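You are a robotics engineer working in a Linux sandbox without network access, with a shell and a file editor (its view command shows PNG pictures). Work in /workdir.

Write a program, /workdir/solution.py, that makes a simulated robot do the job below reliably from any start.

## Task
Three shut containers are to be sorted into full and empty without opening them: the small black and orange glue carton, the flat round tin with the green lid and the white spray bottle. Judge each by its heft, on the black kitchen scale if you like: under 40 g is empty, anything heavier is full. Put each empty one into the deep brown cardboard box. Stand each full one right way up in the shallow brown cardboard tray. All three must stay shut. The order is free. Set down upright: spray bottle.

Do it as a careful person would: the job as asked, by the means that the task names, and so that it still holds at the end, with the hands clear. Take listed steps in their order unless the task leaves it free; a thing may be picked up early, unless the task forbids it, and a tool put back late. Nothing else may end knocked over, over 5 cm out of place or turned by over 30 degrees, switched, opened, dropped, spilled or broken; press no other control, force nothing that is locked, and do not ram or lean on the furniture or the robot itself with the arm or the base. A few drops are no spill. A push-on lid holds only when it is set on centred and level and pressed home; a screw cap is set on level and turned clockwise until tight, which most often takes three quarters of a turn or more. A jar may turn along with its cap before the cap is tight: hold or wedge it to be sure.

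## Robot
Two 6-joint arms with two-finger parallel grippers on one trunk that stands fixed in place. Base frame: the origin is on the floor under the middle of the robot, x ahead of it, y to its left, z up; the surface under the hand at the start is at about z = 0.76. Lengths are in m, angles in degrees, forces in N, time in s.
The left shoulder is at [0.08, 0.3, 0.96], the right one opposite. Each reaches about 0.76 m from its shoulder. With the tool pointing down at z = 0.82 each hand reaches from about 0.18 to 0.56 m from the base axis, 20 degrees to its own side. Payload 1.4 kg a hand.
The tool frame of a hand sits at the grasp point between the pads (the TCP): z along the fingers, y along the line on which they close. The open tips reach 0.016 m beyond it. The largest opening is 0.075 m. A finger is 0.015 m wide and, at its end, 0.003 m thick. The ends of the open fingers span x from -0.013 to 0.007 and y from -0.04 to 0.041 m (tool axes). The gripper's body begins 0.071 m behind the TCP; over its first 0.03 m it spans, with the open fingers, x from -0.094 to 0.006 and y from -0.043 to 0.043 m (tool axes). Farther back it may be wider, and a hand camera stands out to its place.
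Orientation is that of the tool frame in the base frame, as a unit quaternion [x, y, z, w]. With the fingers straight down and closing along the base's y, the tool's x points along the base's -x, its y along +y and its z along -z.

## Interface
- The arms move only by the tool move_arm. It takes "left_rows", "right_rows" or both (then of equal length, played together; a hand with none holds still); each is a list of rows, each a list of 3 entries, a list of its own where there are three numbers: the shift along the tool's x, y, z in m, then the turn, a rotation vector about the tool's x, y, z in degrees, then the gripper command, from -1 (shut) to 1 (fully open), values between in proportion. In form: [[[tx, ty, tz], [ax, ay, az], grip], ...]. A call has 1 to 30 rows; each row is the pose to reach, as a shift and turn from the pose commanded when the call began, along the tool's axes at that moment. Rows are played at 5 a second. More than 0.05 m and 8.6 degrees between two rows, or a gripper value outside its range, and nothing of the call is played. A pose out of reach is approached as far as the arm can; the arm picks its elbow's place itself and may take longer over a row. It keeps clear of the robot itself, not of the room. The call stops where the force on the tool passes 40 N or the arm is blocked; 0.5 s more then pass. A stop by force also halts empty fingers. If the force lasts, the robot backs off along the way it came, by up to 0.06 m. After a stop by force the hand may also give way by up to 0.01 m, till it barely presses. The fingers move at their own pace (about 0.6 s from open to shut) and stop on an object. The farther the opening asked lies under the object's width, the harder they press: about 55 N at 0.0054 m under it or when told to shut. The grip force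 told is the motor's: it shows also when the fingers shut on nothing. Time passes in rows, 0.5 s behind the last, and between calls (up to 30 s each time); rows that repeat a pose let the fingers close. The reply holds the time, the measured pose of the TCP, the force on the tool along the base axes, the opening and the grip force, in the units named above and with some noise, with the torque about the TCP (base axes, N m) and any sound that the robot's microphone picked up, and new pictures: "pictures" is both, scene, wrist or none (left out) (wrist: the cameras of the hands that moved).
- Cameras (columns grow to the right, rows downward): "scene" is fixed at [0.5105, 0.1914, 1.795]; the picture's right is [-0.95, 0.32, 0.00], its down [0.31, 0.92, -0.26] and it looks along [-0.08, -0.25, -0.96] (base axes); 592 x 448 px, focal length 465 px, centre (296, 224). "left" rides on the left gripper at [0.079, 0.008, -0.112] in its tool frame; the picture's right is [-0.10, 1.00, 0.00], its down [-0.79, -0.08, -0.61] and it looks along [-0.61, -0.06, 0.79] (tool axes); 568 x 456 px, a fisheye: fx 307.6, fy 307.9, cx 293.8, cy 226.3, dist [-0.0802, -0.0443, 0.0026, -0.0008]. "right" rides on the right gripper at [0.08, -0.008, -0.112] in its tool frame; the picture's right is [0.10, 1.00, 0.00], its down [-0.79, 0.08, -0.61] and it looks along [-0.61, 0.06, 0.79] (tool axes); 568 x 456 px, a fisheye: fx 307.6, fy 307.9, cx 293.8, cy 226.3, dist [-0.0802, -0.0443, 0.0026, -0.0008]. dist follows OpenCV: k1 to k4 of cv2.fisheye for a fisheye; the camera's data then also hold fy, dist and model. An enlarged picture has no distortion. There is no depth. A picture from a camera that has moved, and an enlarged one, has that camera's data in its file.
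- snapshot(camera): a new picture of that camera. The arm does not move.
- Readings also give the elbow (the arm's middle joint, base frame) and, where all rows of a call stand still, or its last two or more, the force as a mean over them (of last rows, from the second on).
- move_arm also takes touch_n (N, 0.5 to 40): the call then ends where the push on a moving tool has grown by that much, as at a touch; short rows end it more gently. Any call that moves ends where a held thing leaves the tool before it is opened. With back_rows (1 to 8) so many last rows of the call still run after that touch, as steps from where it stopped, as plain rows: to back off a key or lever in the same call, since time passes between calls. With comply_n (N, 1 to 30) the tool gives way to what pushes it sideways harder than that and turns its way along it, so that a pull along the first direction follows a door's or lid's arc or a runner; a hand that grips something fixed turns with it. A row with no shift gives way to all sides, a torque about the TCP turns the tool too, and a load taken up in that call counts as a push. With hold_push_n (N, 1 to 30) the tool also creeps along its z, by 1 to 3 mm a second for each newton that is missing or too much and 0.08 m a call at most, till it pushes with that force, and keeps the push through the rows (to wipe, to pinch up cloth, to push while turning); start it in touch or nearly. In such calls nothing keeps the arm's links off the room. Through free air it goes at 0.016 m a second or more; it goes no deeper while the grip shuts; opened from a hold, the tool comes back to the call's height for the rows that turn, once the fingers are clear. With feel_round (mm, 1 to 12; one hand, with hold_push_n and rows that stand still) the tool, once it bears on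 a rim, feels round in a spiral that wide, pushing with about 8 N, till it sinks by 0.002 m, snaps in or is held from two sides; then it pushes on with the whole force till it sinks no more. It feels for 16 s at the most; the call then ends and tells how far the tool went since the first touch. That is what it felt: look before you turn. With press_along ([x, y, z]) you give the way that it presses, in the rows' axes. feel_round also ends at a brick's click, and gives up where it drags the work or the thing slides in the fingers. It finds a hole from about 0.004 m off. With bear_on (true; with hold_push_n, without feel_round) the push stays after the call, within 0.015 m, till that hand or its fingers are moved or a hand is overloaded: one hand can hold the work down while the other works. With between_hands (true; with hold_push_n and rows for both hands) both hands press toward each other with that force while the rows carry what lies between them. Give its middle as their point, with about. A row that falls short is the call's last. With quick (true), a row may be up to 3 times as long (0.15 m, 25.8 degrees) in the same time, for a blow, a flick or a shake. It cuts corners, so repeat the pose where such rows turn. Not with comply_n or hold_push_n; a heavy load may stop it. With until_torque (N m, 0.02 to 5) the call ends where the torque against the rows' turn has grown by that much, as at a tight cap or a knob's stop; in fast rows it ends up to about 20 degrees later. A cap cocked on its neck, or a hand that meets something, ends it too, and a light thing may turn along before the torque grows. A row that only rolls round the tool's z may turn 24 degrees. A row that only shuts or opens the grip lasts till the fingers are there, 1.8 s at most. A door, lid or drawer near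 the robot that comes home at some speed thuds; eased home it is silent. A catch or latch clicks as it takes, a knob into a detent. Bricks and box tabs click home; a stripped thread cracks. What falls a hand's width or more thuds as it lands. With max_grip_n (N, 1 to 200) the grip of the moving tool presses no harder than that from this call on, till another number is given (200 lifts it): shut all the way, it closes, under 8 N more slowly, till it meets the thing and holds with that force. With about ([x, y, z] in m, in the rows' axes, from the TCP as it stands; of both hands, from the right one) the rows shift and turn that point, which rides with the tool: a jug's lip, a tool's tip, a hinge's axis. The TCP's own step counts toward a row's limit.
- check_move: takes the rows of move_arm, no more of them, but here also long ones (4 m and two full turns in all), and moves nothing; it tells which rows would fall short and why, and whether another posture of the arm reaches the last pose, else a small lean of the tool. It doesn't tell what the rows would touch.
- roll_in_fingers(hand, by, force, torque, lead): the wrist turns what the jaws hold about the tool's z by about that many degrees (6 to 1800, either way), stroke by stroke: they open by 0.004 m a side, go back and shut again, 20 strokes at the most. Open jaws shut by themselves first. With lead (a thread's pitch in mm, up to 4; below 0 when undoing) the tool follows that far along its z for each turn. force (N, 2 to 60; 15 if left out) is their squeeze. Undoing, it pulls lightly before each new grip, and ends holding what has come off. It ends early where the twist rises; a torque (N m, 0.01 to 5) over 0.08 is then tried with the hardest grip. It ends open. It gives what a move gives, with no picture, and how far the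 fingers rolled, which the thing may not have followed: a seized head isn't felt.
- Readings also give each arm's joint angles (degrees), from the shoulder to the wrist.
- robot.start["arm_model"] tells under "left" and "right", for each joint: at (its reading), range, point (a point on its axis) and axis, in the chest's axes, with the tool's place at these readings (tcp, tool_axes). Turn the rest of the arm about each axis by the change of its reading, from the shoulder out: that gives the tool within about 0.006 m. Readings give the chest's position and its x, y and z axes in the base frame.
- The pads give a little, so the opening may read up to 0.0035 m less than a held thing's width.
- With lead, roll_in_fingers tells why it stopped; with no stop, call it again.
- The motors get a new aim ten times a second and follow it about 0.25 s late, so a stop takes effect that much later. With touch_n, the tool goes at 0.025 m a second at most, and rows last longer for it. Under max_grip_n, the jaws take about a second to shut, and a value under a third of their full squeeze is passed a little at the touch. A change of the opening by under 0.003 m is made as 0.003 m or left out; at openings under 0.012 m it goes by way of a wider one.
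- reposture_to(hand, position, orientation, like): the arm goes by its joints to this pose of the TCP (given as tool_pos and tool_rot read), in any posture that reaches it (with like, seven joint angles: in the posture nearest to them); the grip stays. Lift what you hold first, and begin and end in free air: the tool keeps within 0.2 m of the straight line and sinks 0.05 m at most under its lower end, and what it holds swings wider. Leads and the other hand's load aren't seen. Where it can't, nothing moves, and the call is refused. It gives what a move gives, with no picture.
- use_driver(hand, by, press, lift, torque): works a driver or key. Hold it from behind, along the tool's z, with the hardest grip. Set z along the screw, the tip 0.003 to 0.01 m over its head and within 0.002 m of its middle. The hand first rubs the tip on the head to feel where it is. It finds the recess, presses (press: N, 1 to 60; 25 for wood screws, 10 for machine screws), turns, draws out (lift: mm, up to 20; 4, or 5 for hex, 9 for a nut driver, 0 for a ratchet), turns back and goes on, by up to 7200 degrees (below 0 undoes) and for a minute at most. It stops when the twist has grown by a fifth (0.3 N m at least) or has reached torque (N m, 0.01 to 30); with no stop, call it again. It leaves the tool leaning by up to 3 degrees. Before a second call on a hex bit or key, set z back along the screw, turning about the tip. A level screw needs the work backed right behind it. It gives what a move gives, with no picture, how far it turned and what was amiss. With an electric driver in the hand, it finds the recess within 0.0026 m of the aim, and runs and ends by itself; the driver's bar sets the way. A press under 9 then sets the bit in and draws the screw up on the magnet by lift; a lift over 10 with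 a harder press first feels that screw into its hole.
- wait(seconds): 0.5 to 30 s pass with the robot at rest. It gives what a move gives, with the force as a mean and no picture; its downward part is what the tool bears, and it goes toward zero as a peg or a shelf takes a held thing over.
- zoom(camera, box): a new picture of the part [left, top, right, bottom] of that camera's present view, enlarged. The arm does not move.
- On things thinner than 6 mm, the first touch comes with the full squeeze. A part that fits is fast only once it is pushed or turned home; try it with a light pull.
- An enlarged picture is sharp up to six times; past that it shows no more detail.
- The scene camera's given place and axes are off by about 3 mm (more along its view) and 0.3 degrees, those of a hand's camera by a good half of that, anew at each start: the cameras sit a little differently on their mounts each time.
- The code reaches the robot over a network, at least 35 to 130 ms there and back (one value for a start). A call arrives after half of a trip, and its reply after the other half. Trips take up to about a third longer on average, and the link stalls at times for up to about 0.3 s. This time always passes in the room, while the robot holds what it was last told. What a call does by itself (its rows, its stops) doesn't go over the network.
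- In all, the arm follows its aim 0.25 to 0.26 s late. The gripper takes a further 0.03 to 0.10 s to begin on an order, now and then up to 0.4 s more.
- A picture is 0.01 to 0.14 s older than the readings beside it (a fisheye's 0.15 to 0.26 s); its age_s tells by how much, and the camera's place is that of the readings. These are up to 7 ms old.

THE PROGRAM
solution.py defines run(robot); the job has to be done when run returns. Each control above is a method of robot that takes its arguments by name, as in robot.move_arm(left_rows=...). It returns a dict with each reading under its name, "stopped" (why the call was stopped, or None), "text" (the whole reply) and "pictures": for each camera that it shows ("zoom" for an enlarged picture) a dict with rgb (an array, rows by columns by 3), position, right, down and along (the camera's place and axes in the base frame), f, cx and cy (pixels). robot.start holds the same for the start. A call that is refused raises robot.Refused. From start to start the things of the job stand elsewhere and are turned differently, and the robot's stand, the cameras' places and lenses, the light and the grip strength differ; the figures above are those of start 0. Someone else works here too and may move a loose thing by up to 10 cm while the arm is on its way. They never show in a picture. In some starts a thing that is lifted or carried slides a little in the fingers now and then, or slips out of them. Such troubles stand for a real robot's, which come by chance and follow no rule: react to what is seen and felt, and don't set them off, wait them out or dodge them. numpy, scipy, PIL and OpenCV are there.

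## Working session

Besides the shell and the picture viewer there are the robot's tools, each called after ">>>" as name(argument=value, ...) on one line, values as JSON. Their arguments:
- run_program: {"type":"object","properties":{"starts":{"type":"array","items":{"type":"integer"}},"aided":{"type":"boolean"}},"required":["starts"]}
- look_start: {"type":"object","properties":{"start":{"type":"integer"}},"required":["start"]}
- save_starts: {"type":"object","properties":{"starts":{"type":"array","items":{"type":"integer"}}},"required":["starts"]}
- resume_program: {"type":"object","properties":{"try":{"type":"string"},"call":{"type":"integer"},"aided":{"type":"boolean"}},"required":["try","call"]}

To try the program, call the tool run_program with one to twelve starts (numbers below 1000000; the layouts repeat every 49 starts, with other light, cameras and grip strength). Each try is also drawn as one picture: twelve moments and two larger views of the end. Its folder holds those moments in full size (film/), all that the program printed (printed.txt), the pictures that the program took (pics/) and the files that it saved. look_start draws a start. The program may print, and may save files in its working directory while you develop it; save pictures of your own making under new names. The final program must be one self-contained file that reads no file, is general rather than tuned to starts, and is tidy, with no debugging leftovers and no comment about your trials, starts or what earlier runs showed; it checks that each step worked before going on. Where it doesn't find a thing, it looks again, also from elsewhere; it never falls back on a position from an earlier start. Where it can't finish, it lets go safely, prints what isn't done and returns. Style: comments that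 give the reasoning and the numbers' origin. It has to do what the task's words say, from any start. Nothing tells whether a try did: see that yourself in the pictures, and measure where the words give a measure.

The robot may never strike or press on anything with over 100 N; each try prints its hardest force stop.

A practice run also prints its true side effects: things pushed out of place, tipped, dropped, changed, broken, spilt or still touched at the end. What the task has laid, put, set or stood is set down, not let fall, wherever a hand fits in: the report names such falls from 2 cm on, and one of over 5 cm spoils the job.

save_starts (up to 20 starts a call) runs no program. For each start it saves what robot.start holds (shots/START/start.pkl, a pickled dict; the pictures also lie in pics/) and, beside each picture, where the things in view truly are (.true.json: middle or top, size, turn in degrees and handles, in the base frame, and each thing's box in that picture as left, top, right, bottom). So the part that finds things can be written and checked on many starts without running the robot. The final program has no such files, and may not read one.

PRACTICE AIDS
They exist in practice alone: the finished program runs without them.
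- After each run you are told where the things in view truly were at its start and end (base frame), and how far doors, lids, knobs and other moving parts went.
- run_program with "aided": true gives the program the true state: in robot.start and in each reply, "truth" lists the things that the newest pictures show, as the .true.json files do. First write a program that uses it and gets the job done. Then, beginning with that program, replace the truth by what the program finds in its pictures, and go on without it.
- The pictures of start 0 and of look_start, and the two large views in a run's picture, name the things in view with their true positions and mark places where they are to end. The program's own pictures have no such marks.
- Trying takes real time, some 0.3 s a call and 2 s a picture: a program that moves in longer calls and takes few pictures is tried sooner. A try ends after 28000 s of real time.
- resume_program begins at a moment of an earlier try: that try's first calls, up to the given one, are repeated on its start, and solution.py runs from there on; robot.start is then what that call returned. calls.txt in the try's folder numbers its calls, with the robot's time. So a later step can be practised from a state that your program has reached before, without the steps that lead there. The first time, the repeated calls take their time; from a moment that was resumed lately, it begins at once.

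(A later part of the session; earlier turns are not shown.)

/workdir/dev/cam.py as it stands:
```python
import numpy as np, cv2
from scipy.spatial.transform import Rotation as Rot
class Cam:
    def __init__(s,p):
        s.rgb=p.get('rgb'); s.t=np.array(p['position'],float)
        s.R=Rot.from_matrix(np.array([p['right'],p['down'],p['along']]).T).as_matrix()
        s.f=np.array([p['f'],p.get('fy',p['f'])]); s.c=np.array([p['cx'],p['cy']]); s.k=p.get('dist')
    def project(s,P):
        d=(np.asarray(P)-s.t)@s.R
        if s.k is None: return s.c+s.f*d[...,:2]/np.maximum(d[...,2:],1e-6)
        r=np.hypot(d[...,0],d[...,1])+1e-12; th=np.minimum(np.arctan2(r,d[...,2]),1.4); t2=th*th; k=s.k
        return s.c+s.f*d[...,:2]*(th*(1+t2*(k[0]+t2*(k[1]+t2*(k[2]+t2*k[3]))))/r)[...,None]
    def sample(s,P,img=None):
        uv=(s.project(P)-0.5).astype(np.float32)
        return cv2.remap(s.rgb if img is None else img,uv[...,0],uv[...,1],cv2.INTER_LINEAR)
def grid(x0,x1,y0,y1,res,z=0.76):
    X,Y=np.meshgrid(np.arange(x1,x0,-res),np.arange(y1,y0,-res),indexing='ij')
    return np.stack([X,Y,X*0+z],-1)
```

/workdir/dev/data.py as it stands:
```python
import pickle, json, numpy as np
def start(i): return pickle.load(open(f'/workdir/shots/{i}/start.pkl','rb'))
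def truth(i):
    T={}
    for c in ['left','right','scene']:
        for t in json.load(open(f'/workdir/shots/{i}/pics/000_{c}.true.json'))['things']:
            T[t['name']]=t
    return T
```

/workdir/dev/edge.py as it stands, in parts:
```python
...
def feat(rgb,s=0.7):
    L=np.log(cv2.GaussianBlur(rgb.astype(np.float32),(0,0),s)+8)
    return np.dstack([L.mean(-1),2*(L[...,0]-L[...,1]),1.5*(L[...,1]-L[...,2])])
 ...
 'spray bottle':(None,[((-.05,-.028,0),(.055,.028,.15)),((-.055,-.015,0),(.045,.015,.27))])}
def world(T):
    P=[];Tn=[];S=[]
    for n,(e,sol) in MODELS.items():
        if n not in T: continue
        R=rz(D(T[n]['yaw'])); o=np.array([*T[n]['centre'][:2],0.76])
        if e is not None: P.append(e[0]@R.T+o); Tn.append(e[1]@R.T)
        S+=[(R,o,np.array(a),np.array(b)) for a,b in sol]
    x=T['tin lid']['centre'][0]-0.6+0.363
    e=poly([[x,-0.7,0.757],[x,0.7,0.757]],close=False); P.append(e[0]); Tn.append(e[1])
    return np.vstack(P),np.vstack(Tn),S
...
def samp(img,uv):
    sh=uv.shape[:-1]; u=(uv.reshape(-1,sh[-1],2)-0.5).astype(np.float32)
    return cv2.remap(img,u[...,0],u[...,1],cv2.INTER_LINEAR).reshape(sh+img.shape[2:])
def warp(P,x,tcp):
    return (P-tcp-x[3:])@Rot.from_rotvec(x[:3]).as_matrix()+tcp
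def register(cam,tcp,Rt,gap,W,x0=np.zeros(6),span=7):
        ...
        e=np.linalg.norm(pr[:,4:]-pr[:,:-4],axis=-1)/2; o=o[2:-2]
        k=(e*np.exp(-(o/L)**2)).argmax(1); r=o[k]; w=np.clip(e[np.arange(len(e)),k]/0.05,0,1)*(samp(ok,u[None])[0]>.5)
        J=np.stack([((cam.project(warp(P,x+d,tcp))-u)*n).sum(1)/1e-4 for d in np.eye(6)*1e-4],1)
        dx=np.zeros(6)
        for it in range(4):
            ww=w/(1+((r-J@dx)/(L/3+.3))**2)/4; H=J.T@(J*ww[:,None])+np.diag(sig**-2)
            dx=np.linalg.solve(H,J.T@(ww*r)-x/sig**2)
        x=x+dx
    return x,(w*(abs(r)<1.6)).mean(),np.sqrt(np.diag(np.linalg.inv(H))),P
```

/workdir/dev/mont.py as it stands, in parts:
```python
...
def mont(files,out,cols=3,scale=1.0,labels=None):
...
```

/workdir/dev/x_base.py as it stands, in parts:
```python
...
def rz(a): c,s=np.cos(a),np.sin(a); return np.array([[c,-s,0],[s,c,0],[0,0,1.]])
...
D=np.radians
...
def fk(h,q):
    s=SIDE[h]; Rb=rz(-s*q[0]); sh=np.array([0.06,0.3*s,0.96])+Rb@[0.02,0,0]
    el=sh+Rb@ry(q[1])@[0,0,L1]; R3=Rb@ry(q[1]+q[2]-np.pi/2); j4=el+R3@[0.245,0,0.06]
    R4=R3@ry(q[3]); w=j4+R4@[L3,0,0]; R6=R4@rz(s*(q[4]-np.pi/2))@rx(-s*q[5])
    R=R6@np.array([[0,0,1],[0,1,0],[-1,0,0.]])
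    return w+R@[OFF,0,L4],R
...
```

View /workdir/dev/m.png

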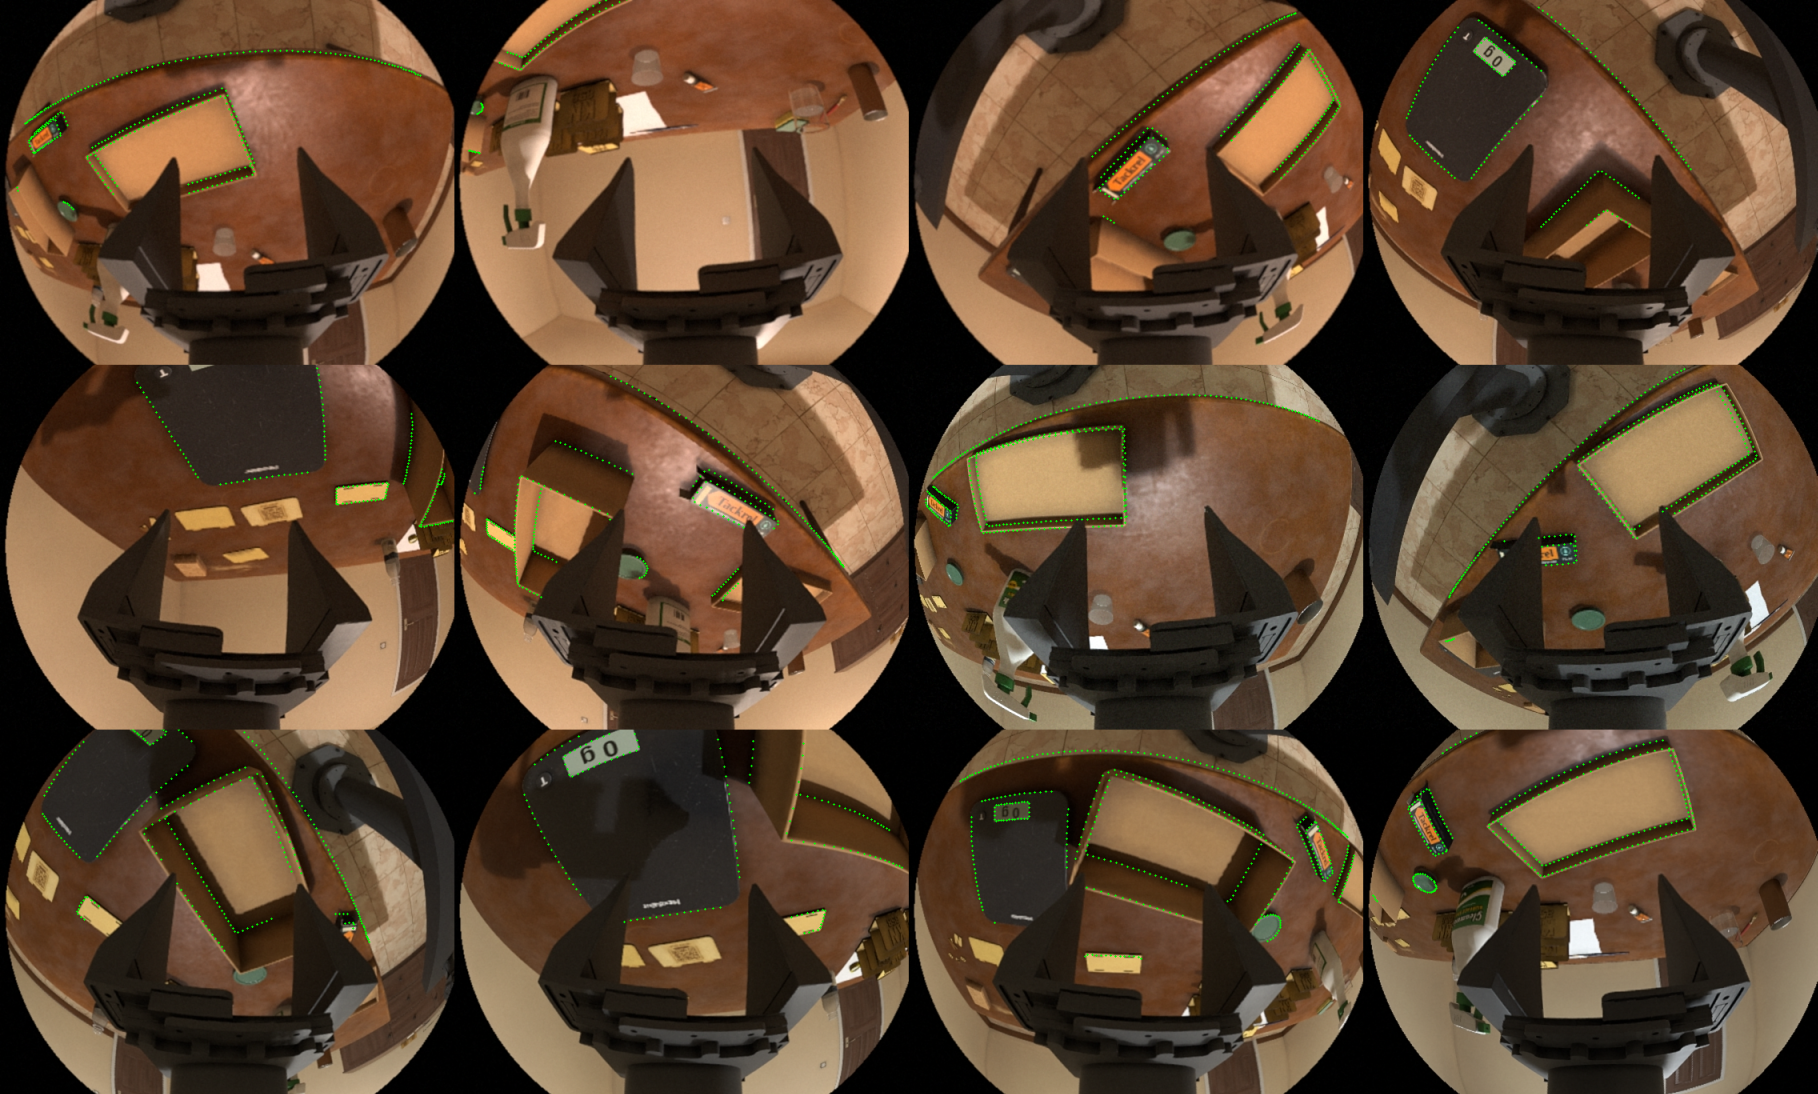

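```bash
cd /workdir; sed -i 's/    return x,(w\*(abs(r)<1.6)).mean(),np.sqrt(np.diag(np.linalg.inv(H))),P/    register.H=H-np.diag(sig**-2); register.g=H@x\n    return x,(w*(abs(r)<1.6)).mean(),np.sqrt(np.diag(np.linalg.inv(H))),P/; s/def world(T):/def world(T,ex=0.363,ez=0.757):/; s/-0.6+0.363/-0.6+ex/; s/\[\[x,-0.7,0.757\],\[x,0.7,0.757\]\]/[[x,-0.7,ez],[x,0.7,ez]]/; s/P.append(e\[0\]); Tn.append(e\[1\])/P.append(e[0][:999*(ex>0)]); Tn.append(e[1][:999*(ex>0)])/' dev/edge.py
cat > dev/t7.py <<'E'
import sys; sys.path.insert(0,'dev')
from data import *; from edge import *; from x_base import fk
np.set_printoptions(precision=1,suppress=True,linewidth=200,floatmode='fixed')
out=[]
for i in [4,21,32]:
    st,log=pickle.load(open(f'runs/007_start{i}/log.pkl','rb')); W=world(truth(i),-1)
    for h,r,last,_ in log:
        if h not in('left','right'): continue
        c=Cam(r['pictures'][h]); p=np.array(r[h+'_tool_pos']); R=Rot.from_quat(r[h+'_tool_rot']).as_matrix()
        x,q,sd,P=register(c,p,R,r[h+'_finger_gap'],W)
        if len(P)<50: continue
        out.append((i,h,D(np.array(r[h+'_joint angles'])[[0,1,3,4,5,6]]),x,register.H,register.g,np.array(r[h+'_mean force'])))
        # table edge
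        c2=Cam(r['pictures'][h]); 
        if q>0.85 and len(P)>150 and len(out)%3==0:
            xs=np.arange(0.34,0.39,0.001)+truth(i)['tin lid']['centre'][0]-0.6; G=np.stack(np.broadcast_arrays(xs[None],p[1]+np.arange(-.1,.1,.002)[:,None],0.76),-1)
            pr=samp(feat(c.rgb),c.project(warp(G,x,p))).mean(0); e=np.linalg.norm(np.diff(pr,axis=0),axis=1); print('edge',0.3405+e.argmax()*.001,c.t[0]-truth(i)['tin lid']['centre'][0]+.6)
pickle.dump(out,open('dev/reg.pkl','wb'))
E
python3 dev/t7.py
cat > dev/t8.py <<'E'
import sys; sys.path.insert(0,'dev')
from data import *; from edge import *; from x_base import fk
np.set_printoptions(precision=1,suppress=True,linewidth=200,floatmode='fixed')
out=pickle.load(open('dev/reg.pkl','rb'))
def jac(h,q):
    p,R=fk(h,q); J=[]
    for d in np.eye(6)*1e-5:
        p2,R2=fk(h,q+d); J.append(np.r_[Rot.from_matrix(R2@R.T).as_rotvec(),p2-p]/1e-5)
    J=np.array(J).T; T=np.zeros((6,6)); T[:3,:3]=R; T[3:,3:]=R
    return np.hstack([J,T,np.eye(6)[:,3:]])
for name,sig in [('joints',np.r_[D([1,1,1,2,2,2]),D([.2]*3),[.002]*3,[1e-4]*3]),('joints+tool',np.r_[D([1,1,1,2,2,2]),D([2]*3),[.01]*3,[1e-4]*3]),('all',np.r_[D([1,1,1,2,2,2]),D([2]*3),[.01]*3,[.01]*3])]:
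  print(name); tot=0
  for i in [4,21,32]:
    for h in ['left','right']:
        L=[o for o in out if o[0]==i and o[1]==h]; A=np.diag(sig**-2); b=np.zeros(len(sig)); N=np.diag(np.r_[D([.3]*3),[.0015]*3]**2); items=[]
        for _,_,q,x,H,g,f in L:
            H=H+np.eye(6)*1e-3; z=np.linalg.solve(H,g); Wt=np.linalg.inv(np.linalg.inv(H)+N); J=jac(h,q); A+=J.T@Wt@J; b+=J.T@Wt@z; items.append((J,Wt,z,q,f))
        th=np.linalg.solve(A,b); chi=[(z-J@th)@Wt@(z-J@th) for J,Wt,z,q,f in items]; tot+=sum(chi)
        print(i,h,np.degrees(th[:6]),np.degrees(th[6:9]),th[9:12]*1000,th[12:]*1000,'chi',np.round(chi).astype(int))
        if name=='joints+tool' and h=='right' and i!=4:
            for J,Wt,z,q,f in items: e=N@Wt@(z-J@th); print('     ',np.degrees(e[:3]),e[3:]*1000,(J@th)[3:]*1000,f)
  print(tot)
E
python3 dev/t8.py
```

```text
edge 0.37050000000000005 0.3369
edge 0.35850000000000004 0.3042
edge 0.36850000000000005 0.3409
edge 0.3885 0.3322
edge 0.3405 0.3812
edge 0.3885 0.3426
edge 0.36750000000000005 0.3211
edge 0.3865 0.39259999999999995
edge 0.37150000000000005 0.37099999999999994
edge 0.37050000000000005 0.40109999999999996
edge 0.3405 0.43159999999999993
edge 0.36850000000000005 0.3555999999999999
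edge 0.37050000000000005 0.3509
edge 0.3885 0.3316
edge 0.36850000000000005 0.3778
edge 0.35650000000000004 0.2692
edge 0.36850000000000005 0.3198
edge 0.36850000000000005 0.32
edge 0.37150000000000005 0.3789
edge 0.35950000000000004 0.303
joints
4 left [ 0.4 -0.9  0.6 -1.1  0.8 -0.3] [-0.1 -0.1  0.0] [ 4.4 -1.7 -0.3] [-0.0 -0.0 -0.0] chi [ 2 10 14  1  6  5  4 13  5  2  8  8  1]
4 right [-0.1  2.0 -2.0  2.4 -1.1  1.9] [-0.1  0.2  0.0] [-0.2  0.7 -2.9] [ 0.1 -0.0  0.0] chi [ 3  5  2  5  5 11  5  6  8 14  5 11 15  4]
21 left [ 1.2  1.6 -1.8  2.5  2.7 -0.2] [-0.2  0.1  0.0] [-1.4 -0.1 -3.0] [ 0.1 -0.0  0.0] chi [ 9  8 13  9 14 10 78 48 12]
21 right [ 0.1  3.1 -3.5  3.4 -1.4 -1.8] [-0.0  0.2 -0.0] [-0.6 -1.7 -4.0] [ 0.1 -0.0  0.0] chi [ 2  8 19  4  4  5  7 12  9 13 23 21  3]
32 left [ 0.6  0.8 -0.5  0.8  1.4  2.0] [-0.0  0.1 -0.0] [ 0.2  0.6 -1.6] [0.0 0.0 0.0] chi [ 2  3  5  2  3  7  8  6  4  5 16 12  4]
32 right [-0.0  1.4 -1.5  1.3 -0.5  2.0] [0.1 0.1 0.0] [-0.4 -0.8 -3.1] [ 0.0 -0.0  0.0] chi [ 4  7  1  4  1  7  3  5  6  6  3 10  7  4]
654.9562770836154
joints+tool
4 left [ 0.3 -0.4 -0.0 -0.7  0.7 -0.2] [-0.2 -0.4  0.2] [ 6.1 -2.1 -0.7] [-0.0 -0.0 -0.0] chi [ 2 10 14  2  5  5  3 12  5  3  8  9  2]
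4 right [-0.1  1.9 -1.6  1.8 -1.0  1.0] [-0.2  0.6  0.9] [ 0.5  1.9 -4.3] [ 0.1 -0.0  0.0] chi [ 4  4  2  5  5 12  4  7  8 13  4 12 15  5]
21 left [ 0.1  1.7 -0.7  1.3  1.1 -0.6] [-1.8  0.5  0.6] [-2.0 -2.6 -8.6] [ 0.1 -0.0  0.0] chi [ 7  9  9  6 17 10 78 45 10]
21 right [ 0.2  3.1 -3.0  2.7 -1.4 -0.9] [ 0.0  0.4 -0.8] [-0.3 -2.9 -6.2] [ 0.1 -0.0  0.0] chi [ 2  7 21  3  4  7  7 12  8 13 22 20  2]
      [ 0.0 -0.2 -0.1] [0.6 0.7 0.7] [2.2 1.5 1.4] [ 0.2 -0.4  1.4]
      [-0.1  0.1  0.3] [ 1.9  2.5 -0.3] [0.2 2.2 2.2] [ 4.9 -0.7  1.0]
      [0.7 0.1 0.1] [-0.5 -3.8 -0.0] [4.8 2.9 0.9] [ 5.0 -1.1  1.1]
      [ 0.1 -0.2  0.2] [1.2 1.9 0.6] [2.3 1.6 1.5] [-6.6  1.3 -2.3]
      [-0.2  0.2  0.1] [ 0.6  1.7 -1.8] [ 0.8  1.6 -0.9] [3.8 0.1 1.0]
      [-0.3  0.2 -0.3] [ 1.6 -2.3 -0.7] [ 0.1  1.9 -7.1] [-3.8 -0.1  0.2]
      [0.3 0.1 0.1] [ 2.0  2.7 -0.3] [-0.3  2.4 -5.5] [-3.5  1.9 -1.0]
      [ 0.7 -0.1  0.1] [1.8 2.2 1.1] [-1.1  2.7 -4.6] [-4.3  2.2 -0.8]
      [0.4 0.0 0.1] [2.1 2.4 1.5] [-0.8  2.6 -4.4] [-1.9  1.3 -2.2]
      [-0.2 -0.5 -0.4] [-2.1 -2.4 -1.5] [ 0.0  1.8 -1.0] [6.2 0.8 1.8]
      [-0.6 -0.0 -0.2] [ 3.3 -5.1  0.8] [0.4 2.3 2.1] [-4.3 -3.2 -1.7]
      [-0.7  0.1 -0.2] [ 2.7 -4.4  0.5] [-0.6  1.8 -0.3] [-0.7  0.0  1.2]
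      [ 0.1 -0.2  0.1] [1.0 1.6 0.8] [2.2 1.6 1.4] [-5.8  0.9 -2.0]
32 left [ 0.6  0.7 -0.2  0.3  1.3  1.0] [-0.2  0.4 -1.0] [ 0.5  0.1 -2.7] [ 0.0  0.0 -0.0] chi [ 2  2  5  2  3  8  8  5  3  5 16 11  4]
32 right [-0.0  1.3 -1.2  0.8 -0.7  1.0] [0.2 0.4 1.0] [ 0.0 -0.4 -4.5] [ 0.0 -0.0  0.0] chi [ 4  5  1  4  1  7  2  6  6  7  3 10  7  4]
      [ 0.1 -0.3 -0.1] [-0.7 -0.5  0.6] [1.6 2.0 1.8] [-1.9  0.4 -0.1]
      [0.3 0.2 0.1] [ 1.1 -0.5  1.3] [2.1 1.7 2.1] [ 6.8 -1.2  1.6]
      [ 0.0  0.1 -0.1] [-0.7 -0.3  0.0] [1.4 2.0 1.5] [ 5.4 -0.9  1.0]
      [ 0.1 -0.3  0.2] [-0.6  0.3  0.6] [1.6 2.0 1.8] [-4.1  1.4 -1.1]
      [0.0 0.1 0.2] [-0.6  0.3 -0.3] [0.2 1.9 0.9] [ 5.2 -0.1  1.5]
      [ 0.0  0.3 -0.1] [ 0.1 -2.6  0.9] [-0.8  1.8 -1.9] [-1.6 -0.4  1.4]
      [-0.0  0.2  0.0] [-0.1 -0.5 -1.0] [-0.6  1.6 -3.5] [ 5.1 -0.0 -0.1]
      [ 0.1 -0.2  0.1] [ 1.5  2.3 -0.7] [-0.0  2.1 -1.1] [-4.4  2.4 -1.0]
      [ 0.2 -0.3  0.1] [ 2.2  2.3 -0.6] [ 0.1  2.2 -0.7] [-5.6  3.1 -0.7]
      [ 0.1 -0.3  0.1] [ 1.5  2.6 -1.2] [ 0.4  2.1 -0.6] [-3.4  1.9 -2.6]
      [-0.2  0.2 -0.2] [ 0.6 -1.5 -0.3] [-0.1  2.1  0.9] [5.9 0.8 1.5]
      [-0.6 -0.2 -0.3] [ 1.4 -1.7  0.0] [-0.1  2.6  2.1] [-4.5 -3.1 -1.8]
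      [-0.6  0.0 -0.1] [ 1.4 -1.7  0.4] [-0.7  2.1  1.2] [2.0 2.1 1.5]
      [ 0.1 -0.4  0.1] [-0.2 -0.2  0.4] [1.7 2.0 1.8] [-5.4  0.4 -1.8]
640.4916418860331
all
4 left [ 0.3 -0.2 -0.3 -0.8  0.7 -0.2] [-0.1 -0.2  0.2] [ 5.5 -1.7 -1.1] [-2.1 -0.5 -0.7] chi [ 2 10 13  2  5  5  4 12  4  3  7  8  2]
4 right [-0.3  0.4  0.2  1.8 -1.2  0.9] [-0.1  0.2  0.8] [ 1.6  3.3 -2.7] [ 9.2 -1.6  0.9] chi [ 4  2  1  5  5 11  2  1  3  4  3  6  6  5]
21 left [ 0.6  0.1  0.8  3.0  1.7 -0.4] [-1.4 -0.6  0.5] [ 2.6 -2.9 -4.8] [20.0 -0.1  1.1] chi [ 4  5  9  2  4  5 24 10  4]
21 right [-0.3  1.6 -0.4  2.1 -1.7 -1.1] [ 0.3 -0.2 -1.1] [ 2.2 -0.7 -3.9] [12.0 -0.2  5.1] chi [ 1  2  8  2  1  4  2  9  2 12  4  9  1]
32 left [ 0.3 -0.5  0.5  1.1  1.1  0.8] [-0.3  0.1 -0.8] [ 1.7 -1.0 -2.7] [ 8.0 -0.7 -3.9] chi [1 3 6 1 2 5 4 3 2 2 9 6 3]
32 right [-0.1  0.5 -0.2  0.8 -0.9  1.0] [0.4 0.2 0.9] [ 0.6  0.5 -3.6] [ 5.2 -1.1  0.3] chi [4 4 1 4 1 8 1 2 4 5 2 7 5 4]
351.08091808602717
```

```bash
cd /workdir; cat > dev/t10.py <<'E'
import sys; sys.path.insert(0,'dev')
from data import *; from cam import *; from x_base import rz,D; from mont import mont
from collections import defaultdict
S=defaultdict(list); ims=[]
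for i in range(60):
    T=truth(i); c=Cam(start(i)['pictures']['scene']); row=[]
    for tag,n,z,a,b in [('tin','tin lid',.779,(-.012,.012),(-.012,.012)),('head','spray bottle',1.03,(-.02,.01),(-.003,.003)),('tray','box lid',.764,(-.05,.05),(-.02,.02)),('table','tin lid',.76,(-.05,.05),(-.09,-.05)),('scale','kitchen scale',.778,(-.03,.03),(0,.06))]:
        if n not in T: continue
        R=rz(D(T[n]['yaw'])); A,B=np.meshgrid(np.linspace(*a,7),np.linspace(*b,7)); P=np.stack([A,B,A*0],-1)@R.T+[*T[n]['centre'][:2],z]
        m=np.median(c.sample(P).reshape(-1,3),0)
        if m.sum()>0: L=np.log(m+8); S[tag].append([L.mean(),L[0]-L[1],L[1]-L[2]])
    for n,z in [('tin lid',.779),('glue box',.786),('spray bottle',1.03)]:
        R=rz(D(T[n]['yaw'])); A,B=np.meshgrid(np.arange(-.08,.08,.001),np.arange(.04,-.04,-.001)); P=np.stack([A,B,A*0],-1)@R.T+[*T[n]['centre'][:2],z]
        im=c.sample(P)[:,:,::-1]; row.append(im[:,40:120] if n=='tin lid' else im)
    ims.append(np.hstack(row))
np.set_printoptions(precision=2,suppress=True)
for k,v in S.items(): print(k,np.percentile(v,[0,5,50,95,100],axis=0).T)
mont(ims,'dev/m.png',5,1,list(range(60)))
E
python3 dev/t10.py
```

```text
tin [[ 4.44  4.47  4.71  5.17  5.51]
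 [-0.34 -0.3  -0.2  -0.05  0.  ]
 [ 0.02  0.08  0.17  0.25  0.28]]
head [[ 4.51  5.44  5.55  5.57  5.57]
 [-0.05 -0.04  0.    0.03  0.25]
 [-0.03 -0.02  0.    0.04  0.16]]
tray [[4.   4.15 5.02 5.21 5.32]
 [0.01 0.15 0.24 0.35 0.42]
 [0.13 0.26 0.39 0.49 0.59]]
table [[ 4.12  4.22  4.5   4.98  5.2 ]
 [-0.05  0.13  0.33  0.44  0.47]
 [ 0.06  0.1   0.25  0.42  0.52]]
scale [[ 3.58  3.72  4.01  4.91  5.53]
 [-0.07 -0.04  0.05  0.12  0.15]
 [-0.03 -0.02  0.06  0.13  0.19]]
```

View /workdir/dev/m.png

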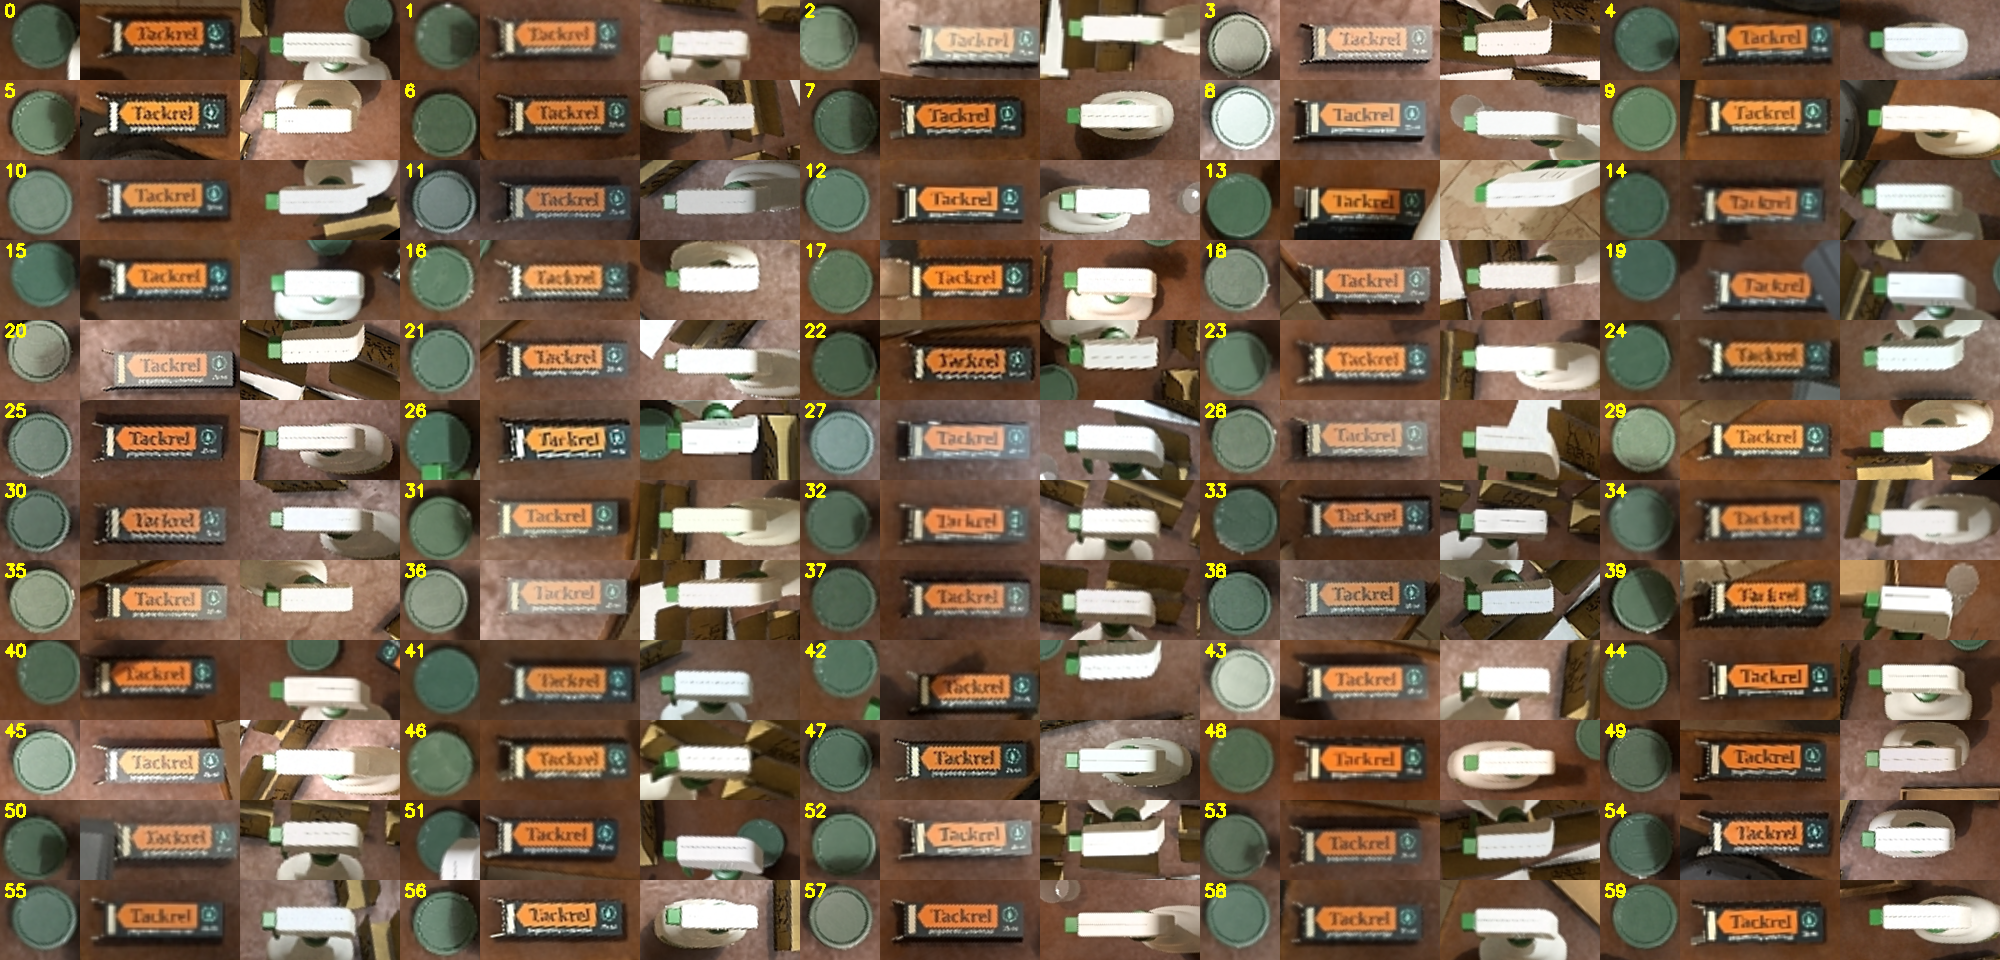

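```bash
cd /workdir; ls; ls dev runs | head -80; cat dev/x_base.py; cat dev/cam.py; cat dev/data.py
```

```text
dev
pics
runs
shots
solution.py
start0
dev:
cam.py
cover.py
data.py
edge.py
kin.py
m.png
m2.png
mont.py
reg.pkl
t1.py
t10.py
t2.py
t3.py
t4.py
t5.py
t6.py
t7.py
t8.py
t9.py
x1.py
x2.py
x3.py
x_base.py

runs:
004_start2
005_start5
006_start13
007_start21
007_start32
007_start4
008_start12
008_start13
008_start28
008_start39
009_start37
import numpy as np, cv2, pickle
from scipy.spatial.transform import Rotation as Rot
np.set_printoptions(precision=4,suppress=True,linewidth=200)
def rz(a): c,s=np.cos(a),np.sin(a); return np.array([[c,-s,0],[s,c,0],[0,0,1.]])
def ry(a): c,s=np.cos(a),np.sin(a); return np.array([[c,0,s],[0,1,0],[-s,0,c]])
def rx(a): c,s=np.cos(a),np.sin(a); return np.array([[1,0,0],[0,c,-s],[0,s,c]])
D=np.radians
SIDE={'left':1,'right':-1}
L1=0.264; L2=np.hypot(0.245,0.06); A2=np.arctan2(0.06,0.245); L3=0.074; L4=0.1663; OFF=0.044
LO=D([-148,-88,2,-88,2,-118]); HI=D([173,118,175,88,178,118])
def fk(h,q):
    s=SIDE[h]; Rb=rz(-s*q[0]); sh=np.array([0.06,0.3*s,0.96])+Rb@[0.02,0,0]
    el=sh+Rb@ry(q[1])@[0,0,L1]; R3=Rb@ry(q[1]+q[2]-np.pi/2); j4=el+R3@[0.245,0,0.06]
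    R4=R3@ry(q[3]); w=j4+R4@[L3,0,0]; R6=R4@rz(s*(q[4]-np.pi/2))@rx(-s*q[5])
    R=R6@np.array([[0,0,1],[0,1,0],[-1,0,0.]])
    return w+R@[OFF,0,L4],R
def ik(h,p,R):
    s=SIDE[h]; w=p-R@[OFF,0,L4]-[0.06,0.3*s,0.96]; az=np.arctan2(w[1],w[0])
    Rl=rz(-az)@R; z=Rl[:,2]; yaw=np.arcsin(np.clip(z[1],-1,1)); pit=np.arctan2(-z[2],z[0])
    M=(ry(pit)@rz(yaw)).T@Rl; roll=np.arctan2(M[2,1],M[1,1])
    r=np.hypot(w[0],w[1])-0.02-L3*np.cos(pit); zz=w[2]+L3*np.sin(pit); d=np.hypot(r,zz)
    c=(d*d-L1*L1-L2*L2)/(2*L1*L2)
    if abs(c)>1: return None
    b=np.arccos(c); q2=np.arctan2(r,zz)-np.arctan2(L2*np.sin(b),L1+L2*np.cos(b)); q3=b+A2
    q=np.array([-s*az,q2,q3,pit-(q2+q3-np.pi/2),np.pi/2+s*yaw,-s*roll])
    return q if np.all(q>LO) and np.all(q<HI) else None
def orient(az,tilt,roll=0):
    return rz(D(az))@ry(D(180-tilt))@rz(D(roll))
class Bot:
    def __init__(s,robot):
        s.r=robot; s.last=robot.start; s.cmd={h:s.pose(h) for h in SIDE}; s.grip={h:1 for h in SIDE}; s.log=[]
    def pose(s,h): return np.array(s.last[h+'_tool_pos']),Rot.from_quat(s.last[h+'_tool_rot']).as_matrix()
    def q(s,h): return D(np.array(s.last[h+'_joint angles'])[[0,1,3,4,5,6]])
    def play(s,h,poses,**kw):
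        for i in range(0,len(poses),30):
            p0,R0=s.cmd[h]; ch=poses[i:i+30]
            rows=[[list(map(float,R0.T@(p-p0))),list(map(float,Rot.from_matrix(R0.T@R).as_rotvec(degrees=True))),float(s.grip[h])] for p,R in ch]
            s.last=s.r.move_arm(**{h+'_rows':rows},**kw); s.cmd[h]=ch[-1]
            if s.last['stopped']: print('STOP',s.last['stopped'],s.last['text']); break
        return s.last
    def line(s,h,p,R=None,step=0.04,ang=7,hold=0,**kw):
        p0,R0=s.cmd[h]; R=R0 if R is None else R; p=np.array(p); rv=Rot.from_matrix(R0.T@R).as_rotvec()
        n=int(max(1,np.ceil(np.linalg.norm(p-p0)/step),np.ceil(np.linalg.norm(rv)/D(ang))))
        return s.play(h,[(p0+(p-p0)*k/n,R0@Rot.from_rotvec(rv*k/n).as_matrix()) for k in range(1,n+1)]+[(p,R)]*hold,**kw)
    def joint(s,h,q,hold=0,**kw):
        q0=ik(h,*s.cmd[h]); q0=s.q(h) if q0 is None else q0
        for n in range(1,200):
            P=[s.cmd[h]]+[fk(h,q0+(q-q0)*k/n) for k in range(1,n+1)]
            if all(np.linalg.norm(a[0]-b[0])<0.045 and Rot.from_matrix(a[1].T@b[1]).magnitude()<D(8) for a,b in zip(P,P[1:])): break
        return s.play(h,P[1:]+[P[-1]]*hold,**kw)
    def err(s,h):
        p,R=s.pose(h); pc,Rc=s.cmd[h]
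        return (p-pc)*1000,Rot.from_matrix(R@Rc.T).as_rotvec(degrees=True)
    def keep(s,tag,r):
        s.log.append((tag,{k:v for k,v in r.items()},{k:v for k,v in s.last.items() if k not in('pictures','truth')},dict(s.cmd))); return r
    def save(s): pickle.dump((s.r.start,s.log),open('log.pkl','wb'))
    def mosaic(s,n=3):
        for i in range(n):
            for j in range(n):
                s.keep('mosaic',s.r.zoom(camera='scene',box=[int(592*j/n),int(448*i/n),int(np.ceil(592*(j+1)/n)),int(np.ceil(448*(i+1)/n))]))
import numpy as np, cv2
from scipy.spatial.transform import Rotation as Rot
class Cam:
    def __init__(s,p):
        s.rgb=p.get('rgb'); s.t=np.array(p['position'],float)
        s.R=Rot.from_matrix(np.array([p['right'],p['down'],p['along']]).T).as_matrix()
        s.f=np.array([p['f'],p.get('fy',p['f'])]); s.c=np.array([p['cx'],p['cy']]); s.k=p.get('dist')
    def project(s,P):
        d=(np.asarray(P)-s.t)@s.R
        if s.k is None: return s.c+s.f*d[...,:2]/np.maximum(d[...,2:],1e-6)
        r=np.hypot(d[...,0],d[...,1])+1e-12; th=np.minimum(np.arctan2(r,d[...,2]),1.4); t2=th*th; k=s.k
        return s.c+s.f*d[...,:2]*(th*(1+t2*(k[0]+t2*(k[1]+t2*(k[2]+t2*k[3]))))/r)[...,None]
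    def sample(s,P,img=None):
        uv=(s.project(P)-0.5).astype(np.float32)
        return cv2.remap(s.rgb if img is None else img,uv[...,0],uv[...,1],cv2.INTER_LINEAR)
def grid(x0,x1,y0,y1,res,z=0.76):
    X,Y=np.meshgrid(np.arange(x1,x0,-res),np.arange(y1,y0,-res),indexing='ij')
    return np.stack([X,Y,X*0+z],-1)
import pickle, json, numpy as np
def start(i): return pickle.load(open(f'/workdir/shots/{i}/start.pkl','rb'))
def truth(i):
    T={}
    for c in ['left','right','scene']:
        for t in json.load(open(f'/workdir/shots/{i}/pics/000_{c}.true.json'))['things']:
            T[t['name']]=t
    return T
```

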